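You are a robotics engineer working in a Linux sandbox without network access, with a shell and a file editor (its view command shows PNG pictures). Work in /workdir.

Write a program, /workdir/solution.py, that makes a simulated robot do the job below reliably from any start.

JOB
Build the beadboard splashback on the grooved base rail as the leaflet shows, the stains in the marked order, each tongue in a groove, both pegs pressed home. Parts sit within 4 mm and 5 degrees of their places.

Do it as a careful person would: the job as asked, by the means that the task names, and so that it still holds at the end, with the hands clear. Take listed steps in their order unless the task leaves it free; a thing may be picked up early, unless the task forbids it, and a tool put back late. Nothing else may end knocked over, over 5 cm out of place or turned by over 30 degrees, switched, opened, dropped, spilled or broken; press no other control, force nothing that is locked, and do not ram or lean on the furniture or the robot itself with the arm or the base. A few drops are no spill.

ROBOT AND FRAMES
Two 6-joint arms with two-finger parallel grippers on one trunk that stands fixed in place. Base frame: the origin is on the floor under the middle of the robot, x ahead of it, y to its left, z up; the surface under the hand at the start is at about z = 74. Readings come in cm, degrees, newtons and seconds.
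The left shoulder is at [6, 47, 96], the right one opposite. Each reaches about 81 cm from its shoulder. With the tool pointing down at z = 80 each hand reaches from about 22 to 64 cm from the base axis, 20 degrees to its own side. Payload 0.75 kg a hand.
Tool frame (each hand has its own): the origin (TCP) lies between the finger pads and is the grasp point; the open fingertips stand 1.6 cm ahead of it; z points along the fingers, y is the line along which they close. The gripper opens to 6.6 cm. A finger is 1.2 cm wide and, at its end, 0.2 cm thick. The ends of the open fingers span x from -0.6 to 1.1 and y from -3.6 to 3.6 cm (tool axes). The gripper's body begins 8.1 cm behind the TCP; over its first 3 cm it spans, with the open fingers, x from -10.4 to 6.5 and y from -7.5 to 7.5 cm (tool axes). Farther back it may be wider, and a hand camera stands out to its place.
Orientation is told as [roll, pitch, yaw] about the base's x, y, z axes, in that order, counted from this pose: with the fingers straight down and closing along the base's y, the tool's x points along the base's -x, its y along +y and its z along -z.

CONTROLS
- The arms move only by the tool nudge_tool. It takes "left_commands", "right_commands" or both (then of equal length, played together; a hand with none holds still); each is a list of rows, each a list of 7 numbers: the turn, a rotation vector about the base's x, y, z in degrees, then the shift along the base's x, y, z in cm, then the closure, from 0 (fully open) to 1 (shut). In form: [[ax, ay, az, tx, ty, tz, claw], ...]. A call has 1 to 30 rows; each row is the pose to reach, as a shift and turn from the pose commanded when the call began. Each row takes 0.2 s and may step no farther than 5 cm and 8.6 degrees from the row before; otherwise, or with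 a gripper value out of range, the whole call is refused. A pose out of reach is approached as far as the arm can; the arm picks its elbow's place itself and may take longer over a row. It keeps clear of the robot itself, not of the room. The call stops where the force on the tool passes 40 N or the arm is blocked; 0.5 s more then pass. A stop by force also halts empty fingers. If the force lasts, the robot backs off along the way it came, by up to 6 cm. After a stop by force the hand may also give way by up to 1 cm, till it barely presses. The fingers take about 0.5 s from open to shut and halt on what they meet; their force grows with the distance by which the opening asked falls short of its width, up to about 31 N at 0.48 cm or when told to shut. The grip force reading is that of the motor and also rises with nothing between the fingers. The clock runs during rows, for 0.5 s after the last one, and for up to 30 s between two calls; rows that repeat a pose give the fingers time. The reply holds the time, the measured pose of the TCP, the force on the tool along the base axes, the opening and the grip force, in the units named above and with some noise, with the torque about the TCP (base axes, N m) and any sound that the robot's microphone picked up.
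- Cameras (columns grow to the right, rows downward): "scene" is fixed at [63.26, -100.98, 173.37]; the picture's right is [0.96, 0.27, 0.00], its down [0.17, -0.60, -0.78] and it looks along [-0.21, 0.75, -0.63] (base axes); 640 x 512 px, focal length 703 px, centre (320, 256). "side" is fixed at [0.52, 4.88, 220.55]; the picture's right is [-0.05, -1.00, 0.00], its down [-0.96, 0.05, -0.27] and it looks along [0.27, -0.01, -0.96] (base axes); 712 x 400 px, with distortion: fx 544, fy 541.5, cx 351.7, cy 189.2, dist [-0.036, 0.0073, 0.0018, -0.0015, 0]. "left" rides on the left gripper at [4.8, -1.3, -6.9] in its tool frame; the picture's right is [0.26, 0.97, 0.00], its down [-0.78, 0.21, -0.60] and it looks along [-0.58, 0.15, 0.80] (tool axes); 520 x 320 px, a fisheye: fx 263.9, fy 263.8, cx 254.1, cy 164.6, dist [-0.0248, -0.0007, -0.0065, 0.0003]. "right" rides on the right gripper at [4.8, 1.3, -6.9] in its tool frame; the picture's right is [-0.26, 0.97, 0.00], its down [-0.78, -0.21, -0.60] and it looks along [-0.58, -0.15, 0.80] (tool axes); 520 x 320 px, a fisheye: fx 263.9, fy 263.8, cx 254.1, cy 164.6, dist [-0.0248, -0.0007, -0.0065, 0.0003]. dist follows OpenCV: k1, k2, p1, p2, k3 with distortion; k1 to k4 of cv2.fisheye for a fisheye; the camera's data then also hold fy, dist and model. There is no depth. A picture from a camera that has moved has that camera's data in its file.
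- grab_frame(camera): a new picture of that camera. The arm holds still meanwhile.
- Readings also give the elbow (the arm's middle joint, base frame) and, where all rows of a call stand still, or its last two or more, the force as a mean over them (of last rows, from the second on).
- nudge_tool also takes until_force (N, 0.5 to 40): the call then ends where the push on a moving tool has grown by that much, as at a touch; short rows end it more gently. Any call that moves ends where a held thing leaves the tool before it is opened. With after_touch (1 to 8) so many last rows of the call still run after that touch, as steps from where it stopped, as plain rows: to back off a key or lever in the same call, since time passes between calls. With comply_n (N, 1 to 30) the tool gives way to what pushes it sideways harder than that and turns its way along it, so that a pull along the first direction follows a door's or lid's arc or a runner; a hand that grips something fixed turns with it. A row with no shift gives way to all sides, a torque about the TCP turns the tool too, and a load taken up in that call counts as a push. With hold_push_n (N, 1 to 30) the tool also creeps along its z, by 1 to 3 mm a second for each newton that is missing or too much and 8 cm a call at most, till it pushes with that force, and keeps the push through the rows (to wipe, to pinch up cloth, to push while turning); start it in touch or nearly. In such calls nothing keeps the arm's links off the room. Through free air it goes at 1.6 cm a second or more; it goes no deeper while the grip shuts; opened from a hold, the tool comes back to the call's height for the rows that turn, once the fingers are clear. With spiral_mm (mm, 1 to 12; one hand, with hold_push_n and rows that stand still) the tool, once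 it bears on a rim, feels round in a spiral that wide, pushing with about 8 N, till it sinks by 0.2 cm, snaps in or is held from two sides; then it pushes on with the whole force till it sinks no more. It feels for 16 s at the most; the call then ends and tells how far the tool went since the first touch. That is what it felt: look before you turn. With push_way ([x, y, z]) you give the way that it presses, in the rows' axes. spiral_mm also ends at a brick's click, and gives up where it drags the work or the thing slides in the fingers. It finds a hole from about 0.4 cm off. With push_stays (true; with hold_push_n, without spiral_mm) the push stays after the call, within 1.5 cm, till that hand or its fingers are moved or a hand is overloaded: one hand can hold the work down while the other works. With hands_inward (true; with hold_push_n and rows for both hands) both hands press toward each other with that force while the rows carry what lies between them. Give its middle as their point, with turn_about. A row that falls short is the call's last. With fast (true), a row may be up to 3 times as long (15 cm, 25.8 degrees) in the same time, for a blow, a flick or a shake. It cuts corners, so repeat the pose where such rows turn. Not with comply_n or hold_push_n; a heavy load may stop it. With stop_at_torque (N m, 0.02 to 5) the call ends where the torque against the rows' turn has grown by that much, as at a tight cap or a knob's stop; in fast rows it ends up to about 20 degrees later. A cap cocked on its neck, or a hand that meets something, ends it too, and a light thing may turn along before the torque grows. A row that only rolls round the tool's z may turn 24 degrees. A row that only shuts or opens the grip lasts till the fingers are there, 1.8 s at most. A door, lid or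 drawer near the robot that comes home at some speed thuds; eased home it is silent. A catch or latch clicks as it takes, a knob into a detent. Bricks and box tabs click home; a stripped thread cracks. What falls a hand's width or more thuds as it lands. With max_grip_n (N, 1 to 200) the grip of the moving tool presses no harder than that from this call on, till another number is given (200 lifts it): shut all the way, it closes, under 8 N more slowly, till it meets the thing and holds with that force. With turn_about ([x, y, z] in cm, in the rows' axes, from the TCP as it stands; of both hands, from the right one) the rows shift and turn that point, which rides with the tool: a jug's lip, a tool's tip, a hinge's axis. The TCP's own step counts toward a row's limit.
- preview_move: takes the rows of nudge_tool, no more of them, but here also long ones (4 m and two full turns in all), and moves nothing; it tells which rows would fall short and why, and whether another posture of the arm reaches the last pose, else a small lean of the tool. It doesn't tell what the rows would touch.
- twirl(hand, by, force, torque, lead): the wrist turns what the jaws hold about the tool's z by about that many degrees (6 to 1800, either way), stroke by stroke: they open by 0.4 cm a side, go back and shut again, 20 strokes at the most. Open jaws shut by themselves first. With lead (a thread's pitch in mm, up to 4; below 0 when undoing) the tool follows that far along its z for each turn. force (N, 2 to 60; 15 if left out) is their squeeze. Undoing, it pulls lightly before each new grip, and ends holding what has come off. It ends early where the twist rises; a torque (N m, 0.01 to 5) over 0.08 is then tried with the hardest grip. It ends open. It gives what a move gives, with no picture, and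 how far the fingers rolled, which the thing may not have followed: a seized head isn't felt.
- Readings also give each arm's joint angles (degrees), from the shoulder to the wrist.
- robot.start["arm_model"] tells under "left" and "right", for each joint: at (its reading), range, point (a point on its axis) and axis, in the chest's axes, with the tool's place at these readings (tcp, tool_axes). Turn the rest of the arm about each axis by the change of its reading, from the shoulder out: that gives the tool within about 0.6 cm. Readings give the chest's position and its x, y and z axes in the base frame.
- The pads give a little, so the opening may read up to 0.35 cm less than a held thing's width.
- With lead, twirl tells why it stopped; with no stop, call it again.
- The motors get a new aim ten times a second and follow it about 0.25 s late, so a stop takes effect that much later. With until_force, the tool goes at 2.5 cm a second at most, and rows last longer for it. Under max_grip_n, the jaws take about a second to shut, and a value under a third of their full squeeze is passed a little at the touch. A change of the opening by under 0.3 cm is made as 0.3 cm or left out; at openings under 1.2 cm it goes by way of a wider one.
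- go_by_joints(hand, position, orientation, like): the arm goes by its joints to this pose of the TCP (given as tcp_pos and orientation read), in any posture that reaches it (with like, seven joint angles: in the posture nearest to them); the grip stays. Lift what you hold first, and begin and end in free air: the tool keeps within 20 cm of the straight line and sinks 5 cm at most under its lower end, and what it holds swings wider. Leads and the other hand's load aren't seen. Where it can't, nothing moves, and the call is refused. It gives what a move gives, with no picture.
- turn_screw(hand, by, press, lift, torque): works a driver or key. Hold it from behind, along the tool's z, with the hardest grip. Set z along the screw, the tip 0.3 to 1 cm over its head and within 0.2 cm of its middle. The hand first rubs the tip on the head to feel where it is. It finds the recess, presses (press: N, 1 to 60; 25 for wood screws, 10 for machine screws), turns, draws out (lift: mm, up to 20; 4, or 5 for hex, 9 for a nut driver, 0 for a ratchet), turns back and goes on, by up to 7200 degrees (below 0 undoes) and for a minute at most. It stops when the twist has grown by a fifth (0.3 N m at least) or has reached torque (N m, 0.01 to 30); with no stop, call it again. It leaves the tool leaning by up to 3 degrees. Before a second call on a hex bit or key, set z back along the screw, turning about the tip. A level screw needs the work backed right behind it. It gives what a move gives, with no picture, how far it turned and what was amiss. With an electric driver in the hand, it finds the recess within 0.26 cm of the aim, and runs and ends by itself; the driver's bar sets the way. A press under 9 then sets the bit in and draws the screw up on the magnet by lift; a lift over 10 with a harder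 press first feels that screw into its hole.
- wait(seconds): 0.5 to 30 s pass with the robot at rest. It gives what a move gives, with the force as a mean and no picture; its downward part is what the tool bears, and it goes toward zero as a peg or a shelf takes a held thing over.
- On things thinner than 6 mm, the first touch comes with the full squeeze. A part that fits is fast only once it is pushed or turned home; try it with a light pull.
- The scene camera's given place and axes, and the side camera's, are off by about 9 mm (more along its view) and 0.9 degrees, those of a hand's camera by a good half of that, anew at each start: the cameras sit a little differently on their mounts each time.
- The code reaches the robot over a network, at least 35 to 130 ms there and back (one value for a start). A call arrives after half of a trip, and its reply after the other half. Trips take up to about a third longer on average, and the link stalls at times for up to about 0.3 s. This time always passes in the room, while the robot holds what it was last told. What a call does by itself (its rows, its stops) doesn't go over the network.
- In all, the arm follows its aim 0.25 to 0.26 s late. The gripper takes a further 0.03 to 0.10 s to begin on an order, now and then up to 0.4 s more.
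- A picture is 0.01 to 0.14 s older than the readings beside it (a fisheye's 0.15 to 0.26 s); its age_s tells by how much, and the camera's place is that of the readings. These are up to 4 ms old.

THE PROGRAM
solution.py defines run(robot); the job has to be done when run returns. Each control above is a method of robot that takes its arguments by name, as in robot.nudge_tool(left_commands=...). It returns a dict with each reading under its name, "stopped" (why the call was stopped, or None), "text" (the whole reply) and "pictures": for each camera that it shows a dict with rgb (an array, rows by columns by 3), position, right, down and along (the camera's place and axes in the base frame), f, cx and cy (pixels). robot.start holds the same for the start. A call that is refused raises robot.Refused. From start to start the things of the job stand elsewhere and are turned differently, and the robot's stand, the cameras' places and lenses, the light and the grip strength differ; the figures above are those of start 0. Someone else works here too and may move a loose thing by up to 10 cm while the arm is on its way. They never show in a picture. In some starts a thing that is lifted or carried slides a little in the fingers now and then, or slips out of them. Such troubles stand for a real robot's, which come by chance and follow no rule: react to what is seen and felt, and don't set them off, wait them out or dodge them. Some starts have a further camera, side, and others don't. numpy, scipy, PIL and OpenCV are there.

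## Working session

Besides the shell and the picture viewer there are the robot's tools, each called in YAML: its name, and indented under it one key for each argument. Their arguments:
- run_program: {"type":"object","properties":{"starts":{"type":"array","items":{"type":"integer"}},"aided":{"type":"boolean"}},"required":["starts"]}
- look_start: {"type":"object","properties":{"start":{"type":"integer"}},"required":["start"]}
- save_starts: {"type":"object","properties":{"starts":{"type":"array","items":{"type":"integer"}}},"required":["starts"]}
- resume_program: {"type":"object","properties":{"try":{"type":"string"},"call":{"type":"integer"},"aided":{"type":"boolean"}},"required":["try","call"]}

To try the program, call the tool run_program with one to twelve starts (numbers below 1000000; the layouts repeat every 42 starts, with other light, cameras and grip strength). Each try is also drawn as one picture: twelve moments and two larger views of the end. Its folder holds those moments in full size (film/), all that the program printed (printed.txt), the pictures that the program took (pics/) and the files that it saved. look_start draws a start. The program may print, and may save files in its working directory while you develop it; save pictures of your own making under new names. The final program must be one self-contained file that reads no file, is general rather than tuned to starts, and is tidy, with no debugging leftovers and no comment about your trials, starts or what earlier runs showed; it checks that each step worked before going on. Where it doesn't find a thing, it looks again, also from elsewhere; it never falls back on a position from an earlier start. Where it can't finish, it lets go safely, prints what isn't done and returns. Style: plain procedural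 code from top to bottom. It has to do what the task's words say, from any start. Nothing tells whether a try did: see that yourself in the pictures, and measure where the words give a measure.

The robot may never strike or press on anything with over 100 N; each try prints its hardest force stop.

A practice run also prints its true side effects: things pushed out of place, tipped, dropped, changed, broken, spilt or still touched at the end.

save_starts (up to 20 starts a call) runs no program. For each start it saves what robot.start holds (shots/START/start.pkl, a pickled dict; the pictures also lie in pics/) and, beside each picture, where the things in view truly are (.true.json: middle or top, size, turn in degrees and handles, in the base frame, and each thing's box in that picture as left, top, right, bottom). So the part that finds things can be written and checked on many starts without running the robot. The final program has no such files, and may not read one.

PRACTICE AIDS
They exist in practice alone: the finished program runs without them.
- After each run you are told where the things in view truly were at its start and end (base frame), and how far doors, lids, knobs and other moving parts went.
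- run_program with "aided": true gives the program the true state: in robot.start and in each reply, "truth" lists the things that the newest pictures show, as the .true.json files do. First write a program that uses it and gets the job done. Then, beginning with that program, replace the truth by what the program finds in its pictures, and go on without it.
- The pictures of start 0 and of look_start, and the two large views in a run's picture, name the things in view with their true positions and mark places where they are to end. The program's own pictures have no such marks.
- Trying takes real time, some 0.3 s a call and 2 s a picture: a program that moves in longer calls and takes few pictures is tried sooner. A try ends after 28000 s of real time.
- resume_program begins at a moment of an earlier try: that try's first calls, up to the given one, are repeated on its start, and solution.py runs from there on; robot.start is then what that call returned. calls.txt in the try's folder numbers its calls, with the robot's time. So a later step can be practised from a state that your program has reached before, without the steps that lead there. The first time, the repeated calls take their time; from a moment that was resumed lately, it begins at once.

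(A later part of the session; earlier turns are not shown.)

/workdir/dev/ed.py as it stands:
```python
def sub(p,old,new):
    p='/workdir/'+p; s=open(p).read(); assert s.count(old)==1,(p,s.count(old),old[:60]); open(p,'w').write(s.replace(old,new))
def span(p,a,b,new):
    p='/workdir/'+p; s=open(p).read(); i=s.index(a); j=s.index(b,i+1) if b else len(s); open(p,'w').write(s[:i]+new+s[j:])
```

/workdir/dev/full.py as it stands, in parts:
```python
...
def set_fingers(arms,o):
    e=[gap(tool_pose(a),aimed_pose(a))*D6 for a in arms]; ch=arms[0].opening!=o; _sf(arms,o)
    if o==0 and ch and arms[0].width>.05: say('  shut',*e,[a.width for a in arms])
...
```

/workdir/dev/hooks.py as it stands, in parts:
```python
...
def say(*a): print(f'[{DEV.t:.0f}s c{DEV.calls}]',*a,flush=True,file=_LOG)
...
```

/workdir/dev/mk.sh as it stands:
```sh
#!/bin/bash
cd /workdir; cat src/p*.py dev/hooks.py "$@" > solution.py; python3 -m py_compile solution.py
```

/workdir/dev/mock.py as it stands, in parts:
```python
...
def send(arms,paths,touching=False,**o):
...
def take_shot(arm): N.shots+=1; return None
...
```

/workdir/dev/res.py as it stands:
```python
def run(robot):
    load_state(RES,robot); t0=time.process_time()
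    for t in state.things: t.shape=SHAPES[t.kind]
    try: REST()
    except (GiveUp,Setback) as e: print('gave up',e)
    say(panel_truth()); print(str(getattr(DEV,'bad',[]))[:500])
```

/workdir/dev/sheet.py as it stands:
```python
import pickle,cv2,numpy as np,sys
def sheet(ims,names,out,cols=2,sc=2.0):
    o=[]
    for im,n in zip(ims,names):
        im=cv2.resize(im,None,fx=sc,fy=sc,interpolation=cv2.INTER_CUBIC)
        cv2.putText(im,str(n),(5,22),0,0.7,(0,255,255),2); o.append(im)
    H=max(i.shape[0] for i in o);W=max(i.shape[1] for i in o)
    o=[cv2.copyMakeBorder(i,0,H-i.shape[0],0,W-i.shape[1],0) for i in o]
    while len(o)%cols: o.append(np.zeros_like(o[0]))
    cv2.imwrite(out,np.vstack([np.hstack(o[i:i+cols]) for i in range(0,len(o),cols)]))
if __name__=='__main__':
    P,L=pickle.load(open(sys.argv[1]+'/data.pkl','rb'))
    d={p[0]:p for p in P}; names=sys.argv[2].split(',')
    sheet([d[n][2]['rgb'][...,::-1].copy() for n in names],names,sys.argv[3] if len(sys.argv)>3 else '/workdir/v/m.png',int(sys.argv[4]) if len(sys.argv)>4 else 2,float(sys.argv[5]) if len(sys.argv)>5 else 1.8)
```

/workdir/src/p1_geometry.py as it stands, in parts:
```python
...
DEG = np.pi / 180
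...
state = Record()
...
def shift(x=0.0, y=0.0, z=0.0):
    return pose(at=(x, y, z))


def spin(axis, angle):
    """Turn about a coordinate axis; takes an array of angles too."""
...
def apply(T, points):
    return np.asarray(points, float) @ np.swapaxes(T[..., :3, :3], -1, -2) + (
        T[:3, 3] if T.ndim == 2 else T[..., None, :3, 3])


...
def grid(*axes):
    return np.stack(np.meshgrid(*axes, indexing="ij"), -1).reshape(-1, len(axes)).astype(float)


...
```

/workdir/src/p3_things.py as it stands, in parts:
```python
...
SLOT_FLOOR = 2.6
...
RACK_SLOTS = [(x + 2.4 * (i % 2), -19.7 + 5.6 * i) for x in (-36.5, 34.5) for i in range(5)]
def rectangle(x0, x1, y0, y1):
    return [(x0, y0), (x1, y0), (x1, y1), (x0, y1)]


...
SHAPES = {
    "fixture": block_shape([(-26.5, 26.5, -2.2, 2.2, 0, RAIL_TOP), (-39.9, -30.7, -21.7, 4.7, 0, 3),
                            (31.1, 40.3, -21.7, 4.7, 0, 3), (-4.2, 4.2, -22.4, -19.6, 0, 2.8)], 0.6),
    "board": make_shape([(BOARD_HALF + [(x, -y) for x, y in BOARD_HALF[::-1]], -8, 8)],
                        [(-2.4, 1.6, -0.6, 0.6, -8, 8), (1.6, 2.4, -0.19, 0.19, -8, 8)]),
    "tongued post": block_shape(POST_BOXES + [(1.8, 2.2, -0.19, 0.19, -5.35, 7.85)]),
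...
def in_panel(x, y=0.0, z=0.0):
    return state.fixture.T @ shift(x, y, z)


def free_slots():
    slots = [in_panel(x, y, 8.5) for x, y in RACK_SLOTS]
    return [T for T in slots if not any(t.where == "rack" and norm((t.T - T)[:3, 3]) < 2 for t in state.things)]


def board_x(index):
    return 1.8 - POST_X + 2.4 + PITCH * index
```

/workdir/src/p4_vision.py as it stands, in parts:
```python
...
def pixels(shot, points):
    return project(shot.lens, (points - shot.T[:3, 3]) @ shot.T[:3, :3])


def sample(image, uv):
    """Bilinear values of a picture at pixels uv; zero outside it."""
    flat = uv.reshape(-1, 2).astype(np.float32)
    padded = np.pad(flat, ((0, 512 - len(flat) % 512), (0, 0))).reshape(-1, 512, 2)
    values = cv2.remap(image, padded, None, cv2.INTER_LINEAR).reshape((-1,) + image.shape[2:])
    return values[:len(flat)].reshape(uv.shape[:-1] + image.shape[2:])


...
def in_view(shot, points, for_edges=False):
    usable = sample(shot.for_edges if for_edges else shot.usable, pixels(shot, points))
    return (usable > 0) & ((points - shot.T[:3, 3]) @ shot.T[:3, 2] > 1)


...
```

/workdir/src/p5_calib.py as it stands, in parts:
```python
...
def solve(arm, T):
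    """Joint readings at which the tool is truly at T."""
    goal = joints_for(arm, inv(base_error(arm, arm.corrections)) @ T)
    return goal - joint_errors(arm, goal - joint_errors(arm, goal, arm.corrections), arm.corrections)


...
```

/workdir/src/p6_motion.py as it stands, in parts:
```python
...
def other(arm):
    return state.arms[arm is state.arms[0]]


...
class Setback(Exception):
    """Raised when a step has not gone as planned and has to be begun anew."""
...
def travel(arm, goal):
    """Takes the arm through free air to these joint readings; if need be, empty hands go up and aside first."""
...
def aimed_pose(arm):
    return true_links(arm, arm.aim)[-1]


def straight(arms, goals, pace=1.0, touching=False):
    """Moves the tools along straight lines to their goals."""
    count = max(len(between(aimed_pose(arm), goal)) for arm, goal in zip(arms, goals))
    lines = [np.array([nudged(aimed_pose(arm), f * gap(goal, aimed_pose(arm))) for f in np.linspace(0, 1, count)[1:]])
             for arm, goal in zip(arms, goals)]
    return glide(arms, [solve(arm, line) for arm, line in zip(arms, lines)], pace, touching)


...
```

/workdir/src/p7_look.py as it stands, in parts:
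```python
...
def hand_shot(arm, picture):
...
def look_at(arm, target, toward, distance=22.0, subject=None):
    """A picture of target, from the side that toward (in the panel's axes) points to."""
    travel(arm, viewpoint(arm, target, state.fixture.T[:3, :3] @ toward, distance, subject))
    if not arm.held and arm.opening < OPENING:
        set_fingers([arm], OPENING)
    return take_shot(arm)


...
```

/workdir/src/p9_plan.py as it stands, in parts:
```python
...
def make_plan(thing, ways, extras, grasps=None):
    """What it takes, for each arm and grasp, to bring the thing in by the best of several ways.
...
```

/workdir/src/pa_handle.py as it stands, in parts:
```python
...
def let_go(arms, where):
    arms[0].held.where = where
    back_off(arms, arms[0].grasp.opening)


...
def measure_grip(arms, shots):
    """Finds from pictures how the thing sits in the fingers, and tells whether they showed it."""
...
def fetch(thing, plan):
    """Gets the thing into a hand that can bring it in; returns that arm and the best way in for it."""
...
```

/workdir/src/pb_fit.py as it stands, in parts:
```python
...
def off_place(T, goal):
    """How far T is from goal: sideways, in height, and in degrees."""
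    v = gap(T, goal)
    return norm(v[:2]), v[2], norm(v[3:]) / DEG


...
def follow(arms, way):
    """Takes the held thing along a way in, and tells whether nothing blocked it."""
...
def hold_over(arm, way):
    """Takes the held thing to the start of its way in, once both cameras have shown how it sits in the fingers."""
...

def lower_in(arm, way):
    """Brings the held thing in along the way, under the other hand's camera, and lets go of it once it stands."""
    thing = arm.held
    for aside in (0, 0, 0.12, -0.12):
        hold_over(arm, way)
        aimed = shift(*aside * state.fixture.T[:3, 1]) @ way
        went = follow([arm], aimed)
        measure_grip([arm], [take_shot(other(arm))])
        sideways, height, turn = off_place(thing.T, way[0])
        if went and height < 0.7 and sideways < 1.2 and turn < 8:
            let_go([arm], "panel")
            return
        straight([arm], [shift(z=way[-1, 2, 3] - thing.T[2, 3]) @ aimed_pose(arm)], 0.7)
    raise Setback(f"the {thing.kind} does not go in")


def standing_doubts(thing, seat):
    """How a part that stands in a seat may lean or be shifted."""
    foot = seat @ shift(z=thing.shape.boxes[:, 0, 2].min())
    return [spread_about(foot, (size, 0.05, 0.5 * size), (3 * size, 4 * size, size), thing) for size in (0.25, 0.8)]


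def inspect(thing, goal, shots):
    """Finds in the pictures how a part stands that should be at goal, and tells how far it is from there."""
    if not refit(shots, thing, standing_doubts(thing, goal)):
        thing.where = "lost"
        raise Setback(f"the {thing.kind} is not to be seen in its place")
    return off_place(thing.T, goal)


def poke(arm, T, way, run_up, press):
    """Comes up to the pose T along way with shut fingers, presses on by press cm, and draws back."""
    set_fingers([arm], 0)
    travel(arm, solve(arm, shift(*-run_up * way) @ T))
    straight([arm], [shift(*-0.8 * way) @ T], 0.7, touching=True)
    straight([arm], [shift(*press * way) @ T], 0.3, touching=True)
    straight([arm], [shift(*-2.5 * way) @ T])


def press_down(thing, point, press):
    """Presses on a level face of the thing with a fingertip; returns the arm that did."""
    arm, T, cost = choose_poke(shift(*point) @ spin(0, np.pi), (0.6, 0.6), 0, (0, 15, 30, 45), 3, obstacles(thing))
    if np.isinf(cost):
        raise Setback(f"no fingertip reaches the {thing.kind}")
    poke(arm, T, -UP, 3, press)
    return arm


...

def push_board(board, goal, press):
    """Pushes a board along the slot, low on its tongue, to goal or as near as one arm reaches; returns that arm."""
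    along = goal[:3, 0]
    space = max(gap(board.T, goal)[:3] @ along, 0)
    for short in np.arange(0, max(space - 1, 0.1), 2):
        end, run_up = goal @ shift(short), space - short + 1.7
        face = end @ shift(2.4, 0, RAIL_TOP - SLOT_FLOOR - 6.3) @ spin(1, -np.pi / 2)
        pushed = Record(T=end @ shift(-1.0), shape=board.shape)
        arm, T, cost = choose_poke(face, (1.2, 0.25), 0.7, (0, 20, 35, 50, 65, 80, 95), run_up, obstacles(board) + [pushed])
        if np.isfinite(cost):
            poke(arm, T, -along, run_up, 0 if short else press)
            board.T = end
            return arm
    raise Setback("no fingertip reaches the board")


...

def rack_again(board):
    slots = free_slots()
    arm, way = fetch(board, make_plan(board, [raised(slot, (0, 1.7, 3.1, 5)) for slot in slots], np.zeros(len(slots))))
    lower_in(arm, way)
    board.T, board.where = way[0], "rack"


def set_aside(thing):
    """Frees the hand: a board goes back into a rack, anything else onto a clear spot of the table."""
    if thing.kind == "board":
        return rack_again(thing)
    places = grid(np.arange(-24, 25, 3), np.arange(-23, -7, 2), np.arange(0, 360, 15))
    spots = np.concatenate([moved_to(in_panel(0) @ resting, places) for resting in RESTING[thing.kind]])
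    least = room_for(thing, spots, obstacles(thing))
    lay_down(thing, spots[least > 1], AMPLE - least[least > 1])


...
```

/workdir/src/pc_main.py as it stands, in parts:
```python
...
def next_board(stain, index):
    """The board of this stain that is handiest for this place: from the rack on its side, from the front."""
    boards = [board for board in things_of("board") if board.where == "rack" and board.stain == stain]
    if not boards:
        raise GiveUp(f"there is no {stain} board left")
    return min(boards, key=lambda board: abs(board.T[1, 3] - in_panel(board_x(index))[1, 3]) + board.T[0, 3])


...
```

```bash
cd /workdir; grep -n -B22 -A8 "does not go in" runs/023_start3/log.txt | cut -c1-170; cat dev/v.py
```

```text
58-[246s c113] > push_board board/bare@[-18.3  -0.1  10.6] . 0.8
59-[247s c114]   no route left [-27.26  28.46  67.2  -15.03  78.3   59.32] [-54.38  52.12  71.05  53.9   68.92  82.16] [ 2.81 -6.41]
60-[264s c119]   poke left [-0.83  8.51  0.08 12.01 -2.51 -8.51]
61-[268s c122] fit board panel [31] 0.90 L42 [ 0.03 -0.02  0.    0.11 -0.18  0.  ]
62-[268s c122] inspect board [0.04 0.   0.21]
63-[268s c122] saved s08
64-[268s c122] > set_board board/honey@[-36.5 -19.7   8.5] 1
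65-[268s c122] > pick_up left board/honey@[-36.5 -19.7   8.5] .
66-[278s c126] fit board rack [32] 0.95 L56 [ 0.08  0.01 -0.   -0.18  0.13  0.04]
67-[283s c129]   shut [-0.02 -0.03  0.02 -0.07  0.14  0.36] [1.08]
68-[294s c134] fit board hand [33, 34] 0.63 L172 [-0.06 -0.04 -0.02 -0.14 -0.67 -0.9 ]
69-[301s c138]   follow False [ 0.24 -0.04  0.73 -0.72 -0.4   0.08] [ 4.6 -2.3 11.7]
70-[301s c139] fit board hand [35] 0.81 L73 [-0.13 -0.02  0.02 -0.19  1.49  0.12]
71-[306s c144] fit board hand [36, 37] 0.63 L172 [ 0.06  0.    0.   -0.08 -0.87 -0.48]
72-[313s c148]   follow False [ 0.23 -0.06  0.75 -0.48 -0.26  0.02] [ 4.2 -1.7 12.7]
73-[313s c149] fit board hand [38] 0.82 L71 [-0.12 -0.02  0.01 -0.19  1.15  0.06]
74-[318s c154] fit board hand [39, 40] 0.62 L173 [ 0.13 -0.   -0.01  0.05 -0.95 -0.37]
75-[325s c158]   follow False [ 0.22 -0.07  0.72 -0.68 -0.27  0.03] [ 4.5 -2.9 12. ]
76-[325s c159] fit board hand [41] 0.81 L71 [-0.18 -0.04  0.02 -0.29  1.51  0.37]
77-[330s c164] fit board hand [42, 43] 0.61 L174 [ 0.11  0.02 -0.08  0.16 -1.22 -0.54]
78-[337s c168]   follow False [ 0.22  0.01  0.63 -0.47 -0.44  0.02] [0.  0.2 9.4]
79-[337s c169] fit board hand [44] 0.88 L70 [-0.09 -0.01 -0.52 -0.13  0.95  0.14]
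80:[340s c170]   !! set_board Setback the board does not go in ['set_board:1659', 'lower_in:1575']
81-[340s c170] > recover
82-[344s c171] > set_board board/honey@[-14.1   0.   15.1] 1
83-[351s c175] fit board hand [45, 46] 0.67 L176 [ 0.08  0.05 -0.01  0.33 -0.66 -0.04]
84-[358s c179]   follow True [ 0.11 -0.05  0.42 -0.33  0.03 -0.23] [ 0.7 -1.   4.6]
85-[358s c180] fit board hand [47] 0.94 L76 [-0.07 -0.02 -0.07 -0.12  0.64  0.15]
86-[361s c182] > push_board board/honey@[-13.9   0.1  10.8] . 0.8
87-[363s c183]   no route left [-31.26  32.07  59.95 -15.02  79.48  53.17] [ -57.83   50.81   80.31   76.24   57.32 -121.5 ] [ 3.   -4.91]
88-[380s c189]   poke left [-0.93  7.84 -0.16 11.81 -2.49 -7.83]
import sys,cv2,glob
sys.path.insert(0,'/workdir/dev')
from sheet import sheet
d=sorted(glob.glob('/workdir/runs/'+sys.argv[1]+'*'))[0]; ns=[]
for p in sys.argv[2].split(','):
    a,*b=p.split('-'); ns+=list(range(int(a),int(b[0] if b else a)+1))
sheet([cv2.imread(f'{d}/f{n:03d}.jpg') for n in ns],['']*len(ns),'/workdir/v/m.png',int(sys.argv[3]) if len(sys.argv)>3 else 2,float(sys.argv[4]) if len(sys.argv)>4 else 1)
```

```bash
cd /workdir; python3 dev/v.py 023_start52 19-21,33,35,36 2 0.8; cp v/m.png v/m1.png; python3 dev/v.py 023_start3 33-35,44 2 0.8
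```

```text
(no output)
```

View /workdir/v/m1.png

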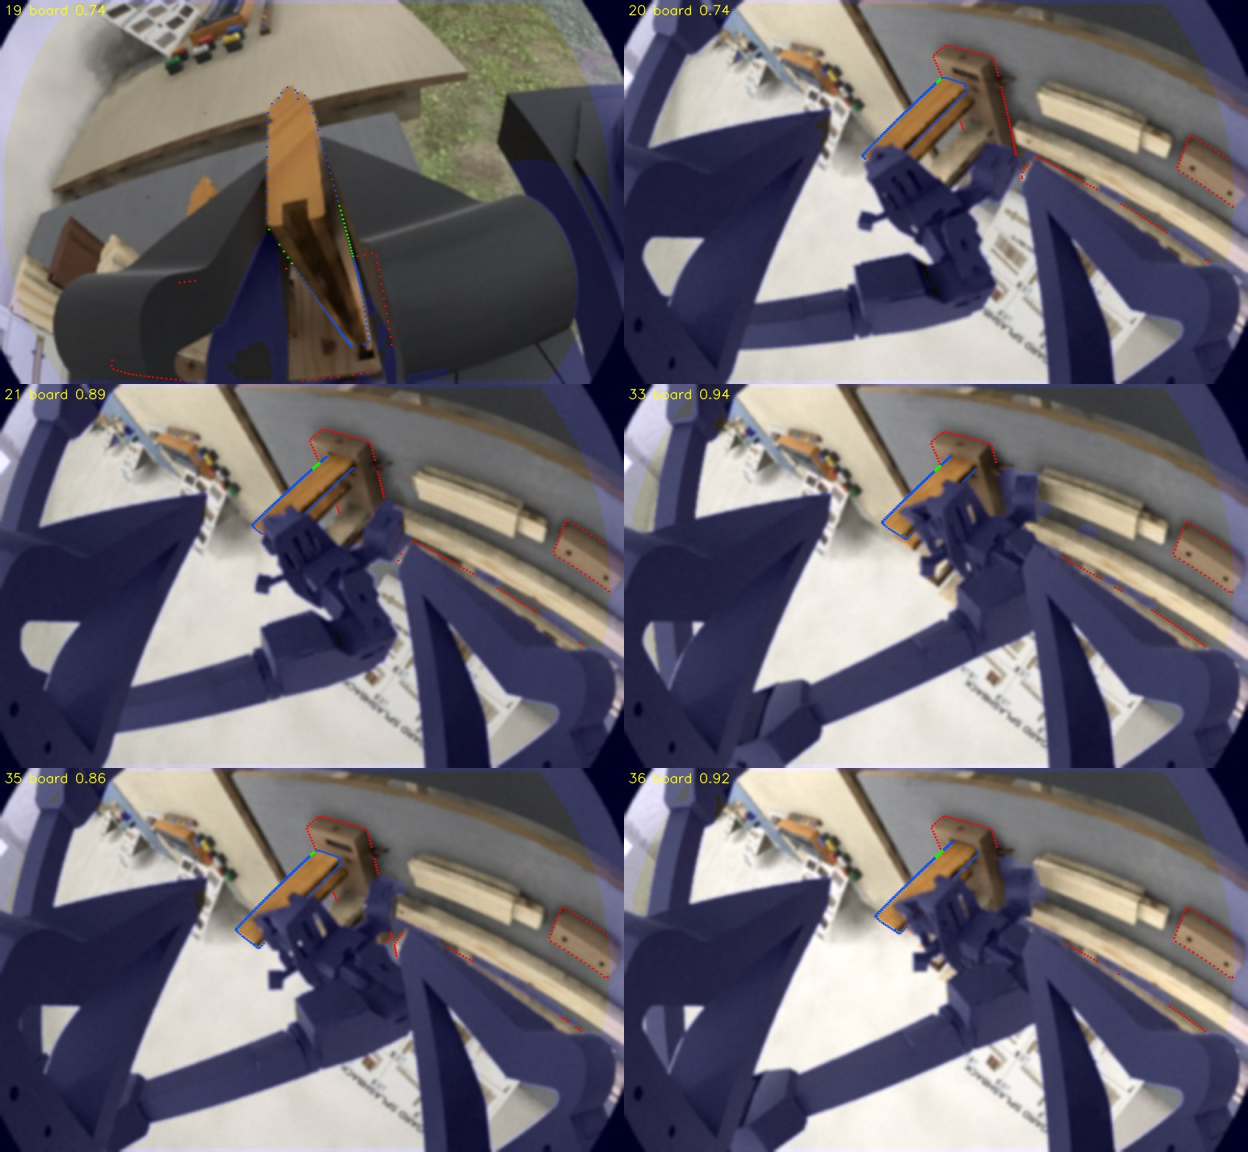

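View /workdir/v/m.png

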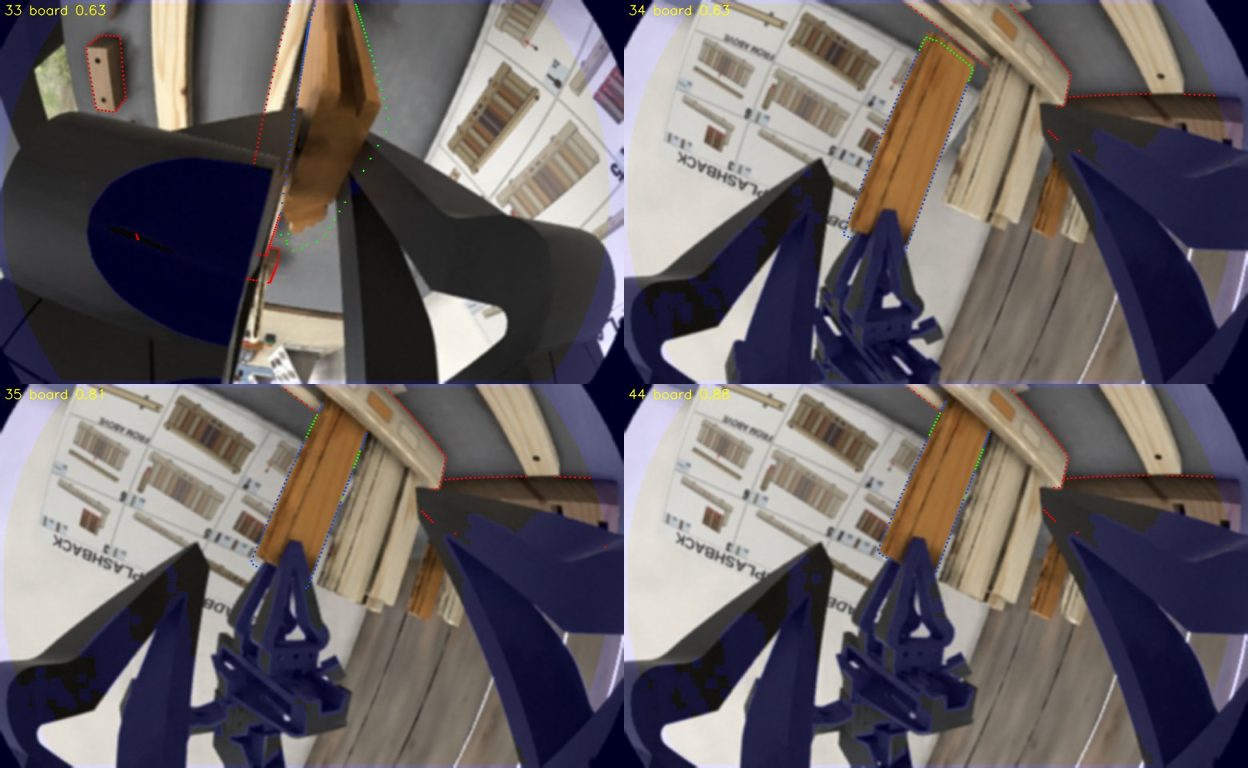

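```bash
cd /workdir; ls runs/022_start0/pics | tail -12; cat > dev/t30.py <<'EOF'
exec(open('/workdir/dev/common.py').read())
from PIL import Image
def load_pic(f):
    p=json.load(open(f[:-4]+'.json')); p['rgb']=np.array(Image.open(f).convert('RGB')); return p
def load_st(f):
    s,n=pickle.load(open(f,'rb')); vars(state).update(vars(s))
    for t in state.things: t.shape=SHAPES[t.kind]
if __name__=='__main__':
    load_st('/workdir/runs/022_start0/s02.pkl')
    ims=[]
    for f in sorted(glob.glob('/workdir/runs/022_start0/pics/*_[lr]*.png'))[-14:]:
        arm=state.arms['right' in f]; arm.held=None
        sh=hand_shot(arm,load_pic(f))
        for x0 in(-41,30):
            P=apply(state.fixture.T,grid(np.arange(x0,x0+11,.04),np.arange(-23,6,.04),[3]))
            if in_view(sh,P).mean()>.6:
                im=sample(sh.features[...,0],pixels(sh,P)).reshape(275,-1); im=cv2.cvtColor(np.clip(im*1.5,0,255).astype(np.uint8),cv2.COLOR_GRAY2BGR)
                for x,y in RACK_SLOTS: cv2.rectangle(im,(int((y-.6+23)/.04),int((x-2.4-x0)/.04)),(int((y+.6+23)/.04),int((x+2.4-x0)/.04)),(0,255,0),1)
                ims.append(im); print(f[-14:],x0,norm(sh.T[:3,3]-P.mean(0)))
    cv2.imwrite('/workdir/v/m.png',np.concatenate(ims[:3]))
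EOF
python3 dev/t30.py
```

```text
591_left.json
591_left.png
595_right.json
595_right.png
596_left.json
596_left.png
608_right.json
608_right.png
618_right.json
618_right.png
619_scene.json
619_scene.png
/554_right.png -41 43.89835481694571
/559_right.png -41 43.880527114019465
```

View /workdir/v/m.png

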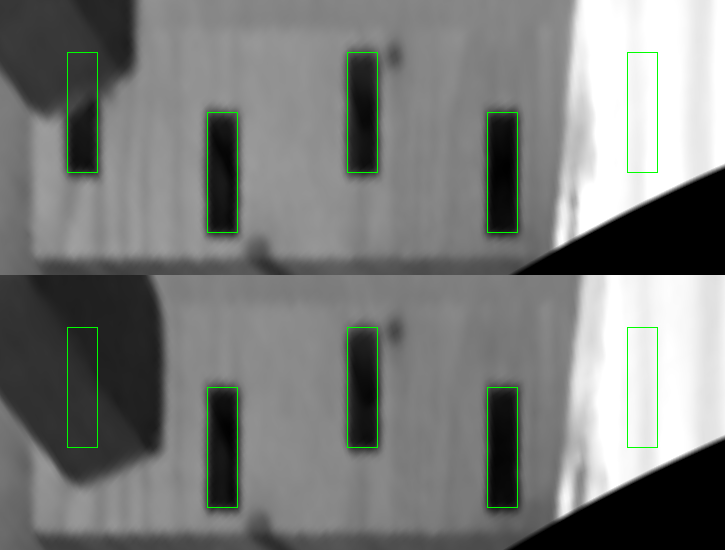

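```bash
cd /workdir; grep -B26 -A12 "does not go onto" runs/023_start48/log.txt | cut -c1-170; echo; grep -B22 -A12 "does not go onto" runs/023_start43/log.txt | cut -c1-170
```

```text
[849s c368] fit board panel [75] 1.00 L58 [-0.1  -0.01 -0.06  0.09  0.09 -0.  ]
[849s c368] inspect board [ 0.1  -0.06  0.13]
[849s c368] saved s14
[849s c368] > set_board board/bare@[34.5 -8.5  8.5] 7
[854s c369] > pick_up right board/bare@[34.5 -8.5  8.5] .
[865s c373] fit board rack [76] 0.81 L69 [-0.    0.02  0.   -0.07 -0.08  0.17]
[870s c376]   shut [ 0.06 -0.07 -0.12 -0.11 -0.03 -0.09] [1.08]
[880s c381] fit board hand [77, 78] 0.78 L198 [ 0.04  0.   -0.07  0.47 -0.36  0.49]
[887s c385]   follow True [ 0.06 -0.07  0.2   0.06 -0.19 -0.44] [1.7 1.3 3.3]
[887s c386] fit board hand [79] 0.97 L70 [ 0.07  0.03 -0.08  0.16 -0.22  0.64]
[891s c388] > push_board board/bare@[12.6  0.1 10.6] . 0.8
[907s c393]   poke right [-0.97  4.58  0.06  4.98 -2.4  -3.28]
[912s c396] fit board panel [80] 0.95 L79 [ 0.38  0.02  0.01 -0.08  0.08 -0.01]
[912s c396] inspect board [0.38 0.01 0.11]
[912s c396] > push_board board/bare@[11.5  0.  10.6] . 1.0
[933s c402]   poke right [-0.9   3.38  0.14  5.78 -2.47 -3.17]
[953s c407] fit board panel [81] 0.95 L60 [ 0.37 -0.02  0.03  0.14 -0.   -0.01]
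[953s c407] inspect board [0.38 0.03 0.14]
[953s c407] > push_board board/bare@[11.5 -0.  10.6] . 1.2
[980s c414]   poke right [-0.93  3.18  0.09  6.67 -2.49 -2.68]
[999s c419] fit board panel [82] 0.97 L58 [ 0.37 -0.    0.03  0.02  0.03 -0.  ]
[999s c419] inspect board [0.37 0.03 0.04]
[999s c419] > push_board board/bare@[11.5 -0.  10.6] . 1.4
[1028s c426]   poke right [-0.84  3.38  0.26  6.18 -2.42 -3.58]
[1048s c431] fit board panel [83] 0.95 L58 [ 0.38 -0.01  0.02  0.07  0.14  0.  ]
[1048s c431] inspect board [0.38 0.02 0.15]
[1048s c431]   !! set_board Setback a board does not go onto the tongue ['set_board:1666']
[1048s c431] > recover
[1064s c434] > set_board board/bare@[11.5 -0.  10.6] 7
[1064s c434] > push_board board/bare@[11.5 -0.  10.6] . 0.8
[1081s c440]   poke right [-0.89  3.18  0.24  4.88 -2.45 -2.87]
[1092s c444] fit board panel [84] 0.83 L91 [-0.02 -0.02  0.01  0.13 -0.03 -0.  ]
[1092s c444] inspect board [0.03 0.01 0.13]
[1092s c444] saved s15
[1092s c444] > set_board board/honey@[-36.5   2.7   8.5] 8
[1098s c445] > pick_up left board/honey@[-36.5   2.7   8.5] .
[1103s c448] fit board rack [85] 0.76 L43 [ 0.07  0.    0.   -0.01  0.11 -0.24]
[1107s c451]   shut [ 0.01  0.12  0.01  0.07 -0.08  0.09] [1.08]
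[1109s c452] > hand_over left . 0

[1418s c576] fit board hand [123, 124] 0.77 L184 [-0.08 -0.38  0.05 -0.52  0.74  0.86]
[1425s c580]   follow True [ 0.02  0.11  0.19 -0.11 -0.15  0.06] [-5.6 -6.5  5.6]
[1425s c581] fit board hand [125] 0.72 L97 [ 0.01 -0.06 -0.11 -0.82 -0.2   0.05]
[1428s c583] > push_board board/honey@[18.4 -0.  10.6] . 0.8
[1450s c589]   poke right [-0.97  3.84 -0.17  6.03 -2.52 -4.55]
[1460s c593] fit board panel [126] 0.98 L91 [ 0.39 -0.    0.01 -0.01 -0.1   0.  ]
[1460s c593] inspect board [0.39 0.01 0.1 ]
[1460s c593] > push_board board/honey@[15.9 -0.  10.6] . 1.0
[1478s c599]   poke right [-0.92  3.44 -0.07  7.35 -2.56 -3.55]
[1478s c599]   tight right 85 [0.3  0.73 1.   1.22 1.41 1.61 1.71 1.86 2.12 2.45 2.82 3.  ] [3. 3. 3. 3.]
[1489s c603] fit board panel [127] 1.00 L91 [ 0.39  0.01  0.01 -0.05 -0.11  0.  ]
[1489s c603] inspect board [0.39 0.01 0.12]
[1489s c603] > push_board board/honey@[15.9  0.  10.6] . 1.2
[1507s c609]   poke right [-0.87  3.64 -0.01  7.35 -2.5  -2.75]
[1507s c609]   tight right 85 [0.36 0.72 0.94 1.16 1.37 1.53 1.67 1.8  2.04 2.36 2.72 3.  ] [3. 3. 3. 3.]
[1518s c613] fit board panel [128] 0.99 L91 [ 0.38  0.01  0.02 -0.06 -0.09  0.  ]
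[1518s c613] inspect board [0.38 0.02 0.1 ]
[1518s c613] > push_board board/honey@[15.9  0.  10.6] . 1.4
[1536s c619]   poke right [-0.92  2.65  0.03  7.85 -2.49 -3.75]
[1536s c619]   tight right 85 [0.38 0.75 0.97 1.19 1.35 1.54 1.65 1.79 2.04 2.37 2.74 3.  ] [3. 3. 3. 3.]
[1548s c623] fit board panel [129] 0.99 L91 [ 0.38  0.    0.02 -0.03 -0.1   0.  ]
[1548s c623] inspect board [0.38 0.02 0.1 ]
[1548s c623]   !! set_board Setback a board does not go onto the tongue ['set_board:1666']
[1548s c623] > recover
[1559s c625] > set_board board/honey@[15.9  0.  10.6] 8
[1559s c625] > push_board board/honey@[15.9  0.  10.6] . 0.8
[1577s c631]   poke right [-0.95  3.04  0.03  5.94 -2.45 -3.35]
[1590s c635] fit board panel [130] 0.94 L90 [-0.06 -0.    0.    0.02 -0.05  0.  ]
[1590s c635] inspect board [0.06 0.   0.05]
[1590s c635] saved s16
[1590s c635] > set_board board/bare@[34.5  2.7  8.5] 9
[1590s c635] > pick_up right board/bare@[34.5  2.7  8.5] .
[1599s c639] fit board rack [131] 0.91 L29 [ 0.01  0.01 -0.    0.03  0.01  0.22]
[1605s c642]   shut [ 0.03 -0.05 -0.06  0.04  0.05  0.17] [1.08]
[1614s c647] fit board hand [132, 133] 0.72 L164 [ 0.05 -0.06 -0.06  0.44 -0.17  0.91]
```

```bash
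cd /workdir; python3 - <<'EOF'
import cv2,numpy as np
ims=[cv2.imread(f'/workdir/runs/{d}/f{n:03d}.jpg') for d,n in (('023_start48',80),('023_start48',84),('023_start43',126),('023_start43',130))]
cv2.imwrite('/workdir/v/m.png',np.vstack([np.hstack(ims[:2]),np.hstack(ims[2:])]))
EOF
for s in 3 43 48; do grep -E "inspect board" runs/023_start$s/log.txt | awk '{print $5,$6}' | tr -d '[' | awk '{printf "%s ",$1}'; echo; done
```

```text
0.04 0.47 0.1 0.08 0.02 0.21 0.1 0.1 0.4 0.41 0.07 0.38 0.08 0.03 
0.25 0.12 0.21 0.02 0.17 0.3 0.31 0.09 0.35 0.09 0.37 0.35 0.21 0.06 0.39 0.39 0.38 0.38 0.06 0.07 
0.01 0.32 0.05 0.46 0.06 0.11 0.21 0.11 0.1 0.38 0.38 0.37 0.38 0.03 0.02 0.05 
```

View /workdir/v/m.png

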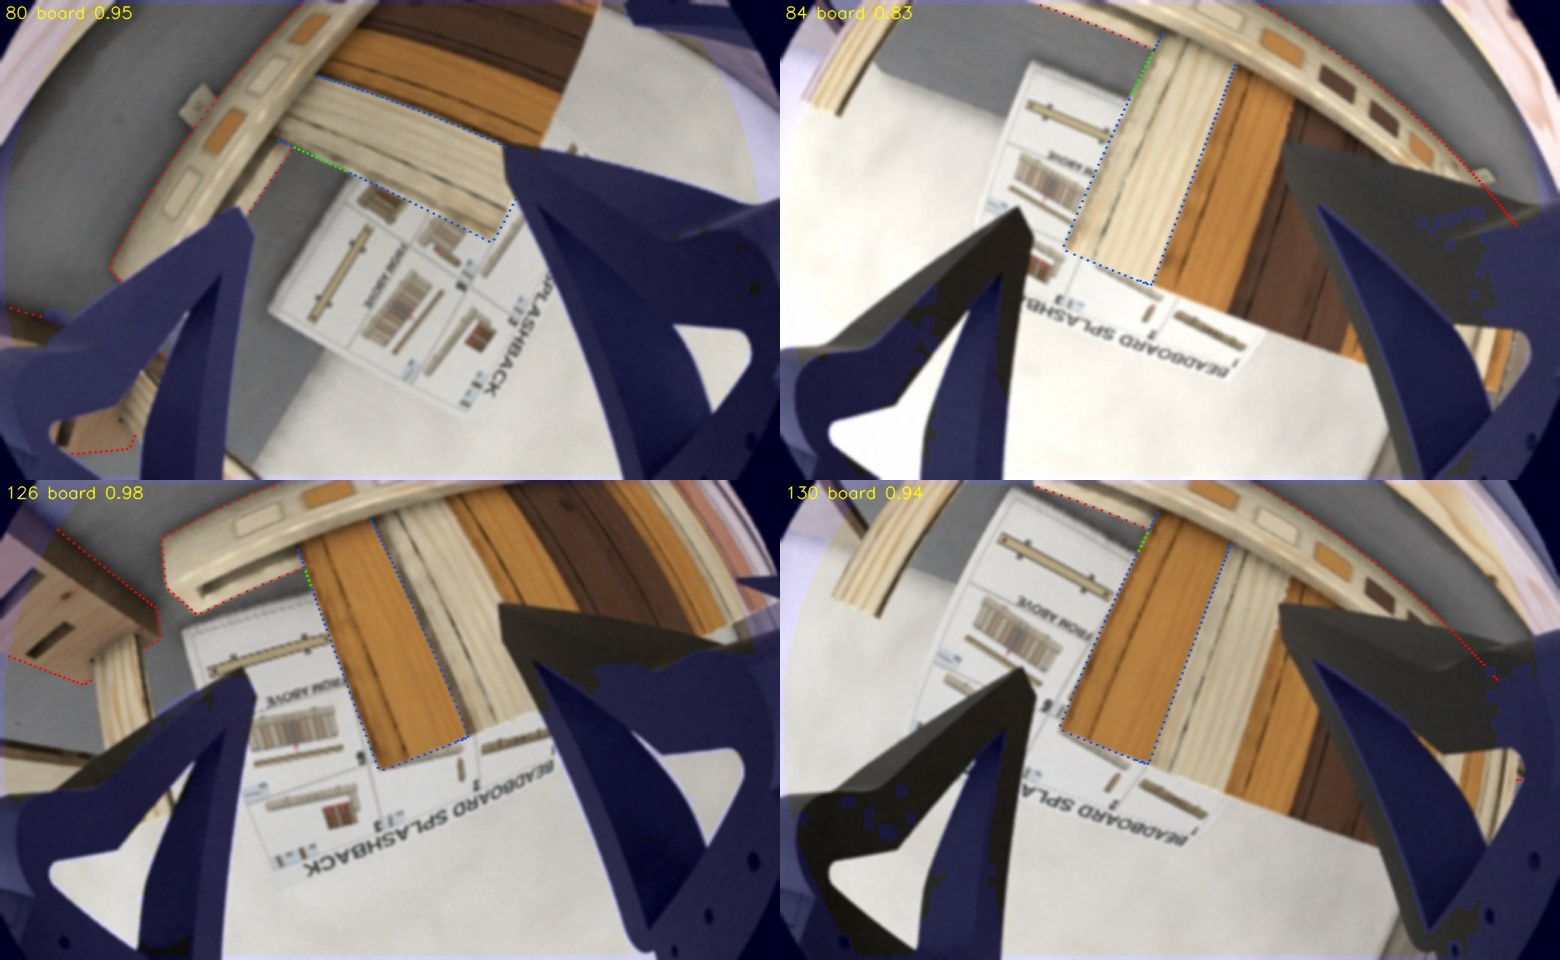

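```bash
cd /workdir; cat > /tmp/e3.py <<'EOF'
exec(open('/workdir/dev/ed.py').read())
span('src/pb_fit.py','def poke(','def press_down','''def poke(arm, T, way, run_up, press, rub=None):
    """Comes up to the pose T along way with shut fingers, presses on by press cm, rubs to and fro by rub, and draws back."""
    set_fingers([arm], 0)
    travel(arm, solve(arm, shift(*-run_up * way) @ T))
    straight([arm], [shift(*-0.8 * way) @ T], 0.7, touching=True)
    if rub is None:
        straight([arm], [shift(*press * way) @ T], 0.3, touching=True)
    else:
        depths = np.linspace(-0.8, press, 29)[1:]
        sways = np.sin(np.arange(28) * np.pi / 4) * (depths > 0)
        send([arm], [solve(arm, np.array([shift(*depth * way + sway * rub) @ T for depth, sway in zip(depths, sways)]))], True)
    straight([arm], [shift(*-2.5 * way) @ T])


''')
sub('src/pb_fit.py','def push_board(board, goal, press):','def push_board(board, goal, press, rub):')
sub('src/pb_fit.py','poke(arm, T, -along, run_up, 0 if short else press)','poke(arm, T, -along, run_up, *((0,) if short else (press, rub * goal[:3, 1])))')
span('src/pb_fit.py','def lower_in(','def standing_doubts','''def lower_in(arm, way, where="panel"):
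    """Brings the held thing in along the way, under the other hand's camera, and lets go of it once it stands."""
    thing = arm.held
    for aside in (0, 0, 0.15, -0.15):
        hold_over(arm, way)
        follow([arm], shift(*aside * state.fixture.T[:3, 1]) @ way)
        measure_grip([arm], [take_shot(other(arm))])
        sideways, height, turn = off_place(thing.T, way[0])
        if height < 1.0 and sideways < 1.2 and turn < 8:
            let_go([arm], where)
            return
        straight([arm], [shift(z=way[-1, 2, 3] - thing.T[2, 3]) @ aimed_pose(arm)], 0.7)
    raise Setback(f"the {thing.kind} does not go in")


''')
span('src/pb_fit.py','def rack_again(','def set_aside','''def rack_again(board):
    """Puts the board back into a rack: leaning, one corner first, which then finds the end of the slot."""
    if board.where == "rack":
        return
    stations = ((0, 0, 0), (0, 1.2, 0), (0.3, 2.0, 4), (0.3, 1.9, 10), (-0.7, 1.9, 10), (-0.7, 3.2, 10), (-0.7, 5, 10))
    ways = [np.array([slot @ shift(end * (2.4 + x), 0, height - 8) @ spin(1, end * lean * DEG) @ shift(-2.4 * end, 0, 8)
                      for x, height, lean in stations]) for slot in free_slots() for end in (-1, 1)]
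    arm, way = fetch(board, make_plan(board, ways, np.zeros(len(ways))))
    lower_in(arm, way, "rack")
    board.T = way[0]


''')
EOF
python3 /tmp/e3.py; cat > dev/x.py <<'EOF'
RES='/workdir/runs/023_start48/s14.pkl'
def REST():
    index=7; board=next_board(state.marks[index],index); goal=in_panel(board_x(index),0,SLOT_FLOOR+8); out=[]
    for trial in range(18):
        ways=[np.array([goal@shift(1.4+x,0,h) for x,h in ((0,-0.1),(0,0.9),(0,2.3),(1,5))])]
        lower_in(*fetch(board,make_plan(board,ways,[0])))
        res=[]
        for press,rub in [((2.4,0),(2.4,.5),(3.2,.7)),((2.4,.5),(2.4,0),(3.2,.7))][trial%2]:
            arm=push_board(board,goal,press,rub)
            s,h,t=inspect(board,goal,[look_at(arm,board.T[:3,3],(0.1,-1,0.45),22,board)])
            res.append((press,rub,round(float(s),2)))
            if s<.25: board.T=goal; break
        out.append(res); say('TRIAL',res)
    for r in out: print(r)
EOF
dev/mk.sh dev/full.py dev/res.py dev/x.py
```

```text
(no output)
```

resume_program:
  try: "runs/023_start48"
  call: 368

```text
start 48: the program ran to its end; ended at 2434 s after 581 calls; force stops 0; side effects: none; picture: runs/024_start48/film.png
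truly, at the start (base frame, cm): bare pine board middle [46.6, 33.1, 82.5], turned -90.0 degrees; honey pine board middle [29.8, -35.5, 82.5], turned -90.0 degrees; bare pine board middle [52.2, -35.5, 82.5], turned -90.0 degrees; honey pine board middle [29.8, 35.5, 82.5], turned -90.0 degrees; walnut pine board middle [41.0, 35.5, 82.5], turned -90.0 degrees; walnut pine board middle [46.6, -37.9, 82.5], turned -90.0 degrees; honey pine board middle [35.4, -37.9, 82.5], turned -90.0 degrees; bare pine board middle [35.4, 33.1, 82.5], turned -90.0 degrees; honey pine board middle [52.2, 35.5, 82.5], turned -90.0 degrees; bare pine board middle [41.0, -35.5, 82.5], turned -90.0 degrees; tongued post middle [32.9, 12.3, 75.3], turned -153.0 degrees; grooved post middle [31.9, -20.9, 75.3], turned 15.0 degrees; cap rail middle [60.6, 12.7, 75.1], turned 81.0 degrees; locking peg middle [40.5, 24.9, 74.8], turned -129.0 degrees; locking peg middle [61.8, -20.4, 74.8], turned -160.0 degrees
truly, at the end (base frame, cm): bare pine board middle [49.5, 9.9, 84.6], turned -90.0 degrees; honey pine board middle [49.5, 5.5, 84.6], turned -90.0 degrees; bare pine board middle [52.2, -35.5, 82.5], turned -90.0 degrees; honey pine board middle [49.5, 14.3, 84.6], turned -90.0 degrees; walnut pine board middle [49.5, 1.1, 84.6], turned -90.0 degrees; walnut pine board middle [49.5, -3.3, 84.6], turned -90.0 degrees; honey pine board middle [49.5, -7.7, 84.6], turned -90.0 degrees; bare pine board middle [49.5, 18.7, 84.6], turned -90.0 degrees; honey pine board middle [52.2, 35.5, 82.5], turned -90.0 degrees; bare pine board middle [49.5, -12.1, 84.6], turned -90.0 degrees; tongued post middle [49.5, 22.7, 83.8], turned -90.0 degrees; grooved post middle [28.4, -20.0, 75.3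], turned 0.0 degrees; cap rail middle [35.5, -3.1, 75.1], turned 86.0 degrees; locking peg middle [31.7, 25.1, 74.8], turned -143.0 degrees; locking peg middle [25.3, -7.0, 74.8], turned 29.0 degrees; leaflet middle [78.0, -5.6, 87.3], turned -90.0 degrees
[(2.4, 0, 0.41), (2.4, 0.5, 0.01)]
[(2.4, 0.5, 0.02)]
[(2.4, 0, 0.05)]
[(2.4, 0.5, 0.04)]
[(2.4, 0, 0.02)]
[(2.4, 0.5, 0.07)]
[(2.4, 0, 0.05)]
[(2.4, 0.5, 0.02)]
[(2.4, 0, 0.36), (2.4, 0.5, 0.06)]
[(2.4, 0.5, 0.01)]
[(2.4, 0, 0.05)]
[(2.4, 0.5, 0.02)]
[(2.4, 0, 0.09)]
[(2.4, 0.5, 0.02)]
[(2.4, 0, 0.02)]
[(2.4, 0.5, 0.03)]
[(2.4, 0, 0.05)]
[(2.4, 0.5, 0.02)]
[]
```

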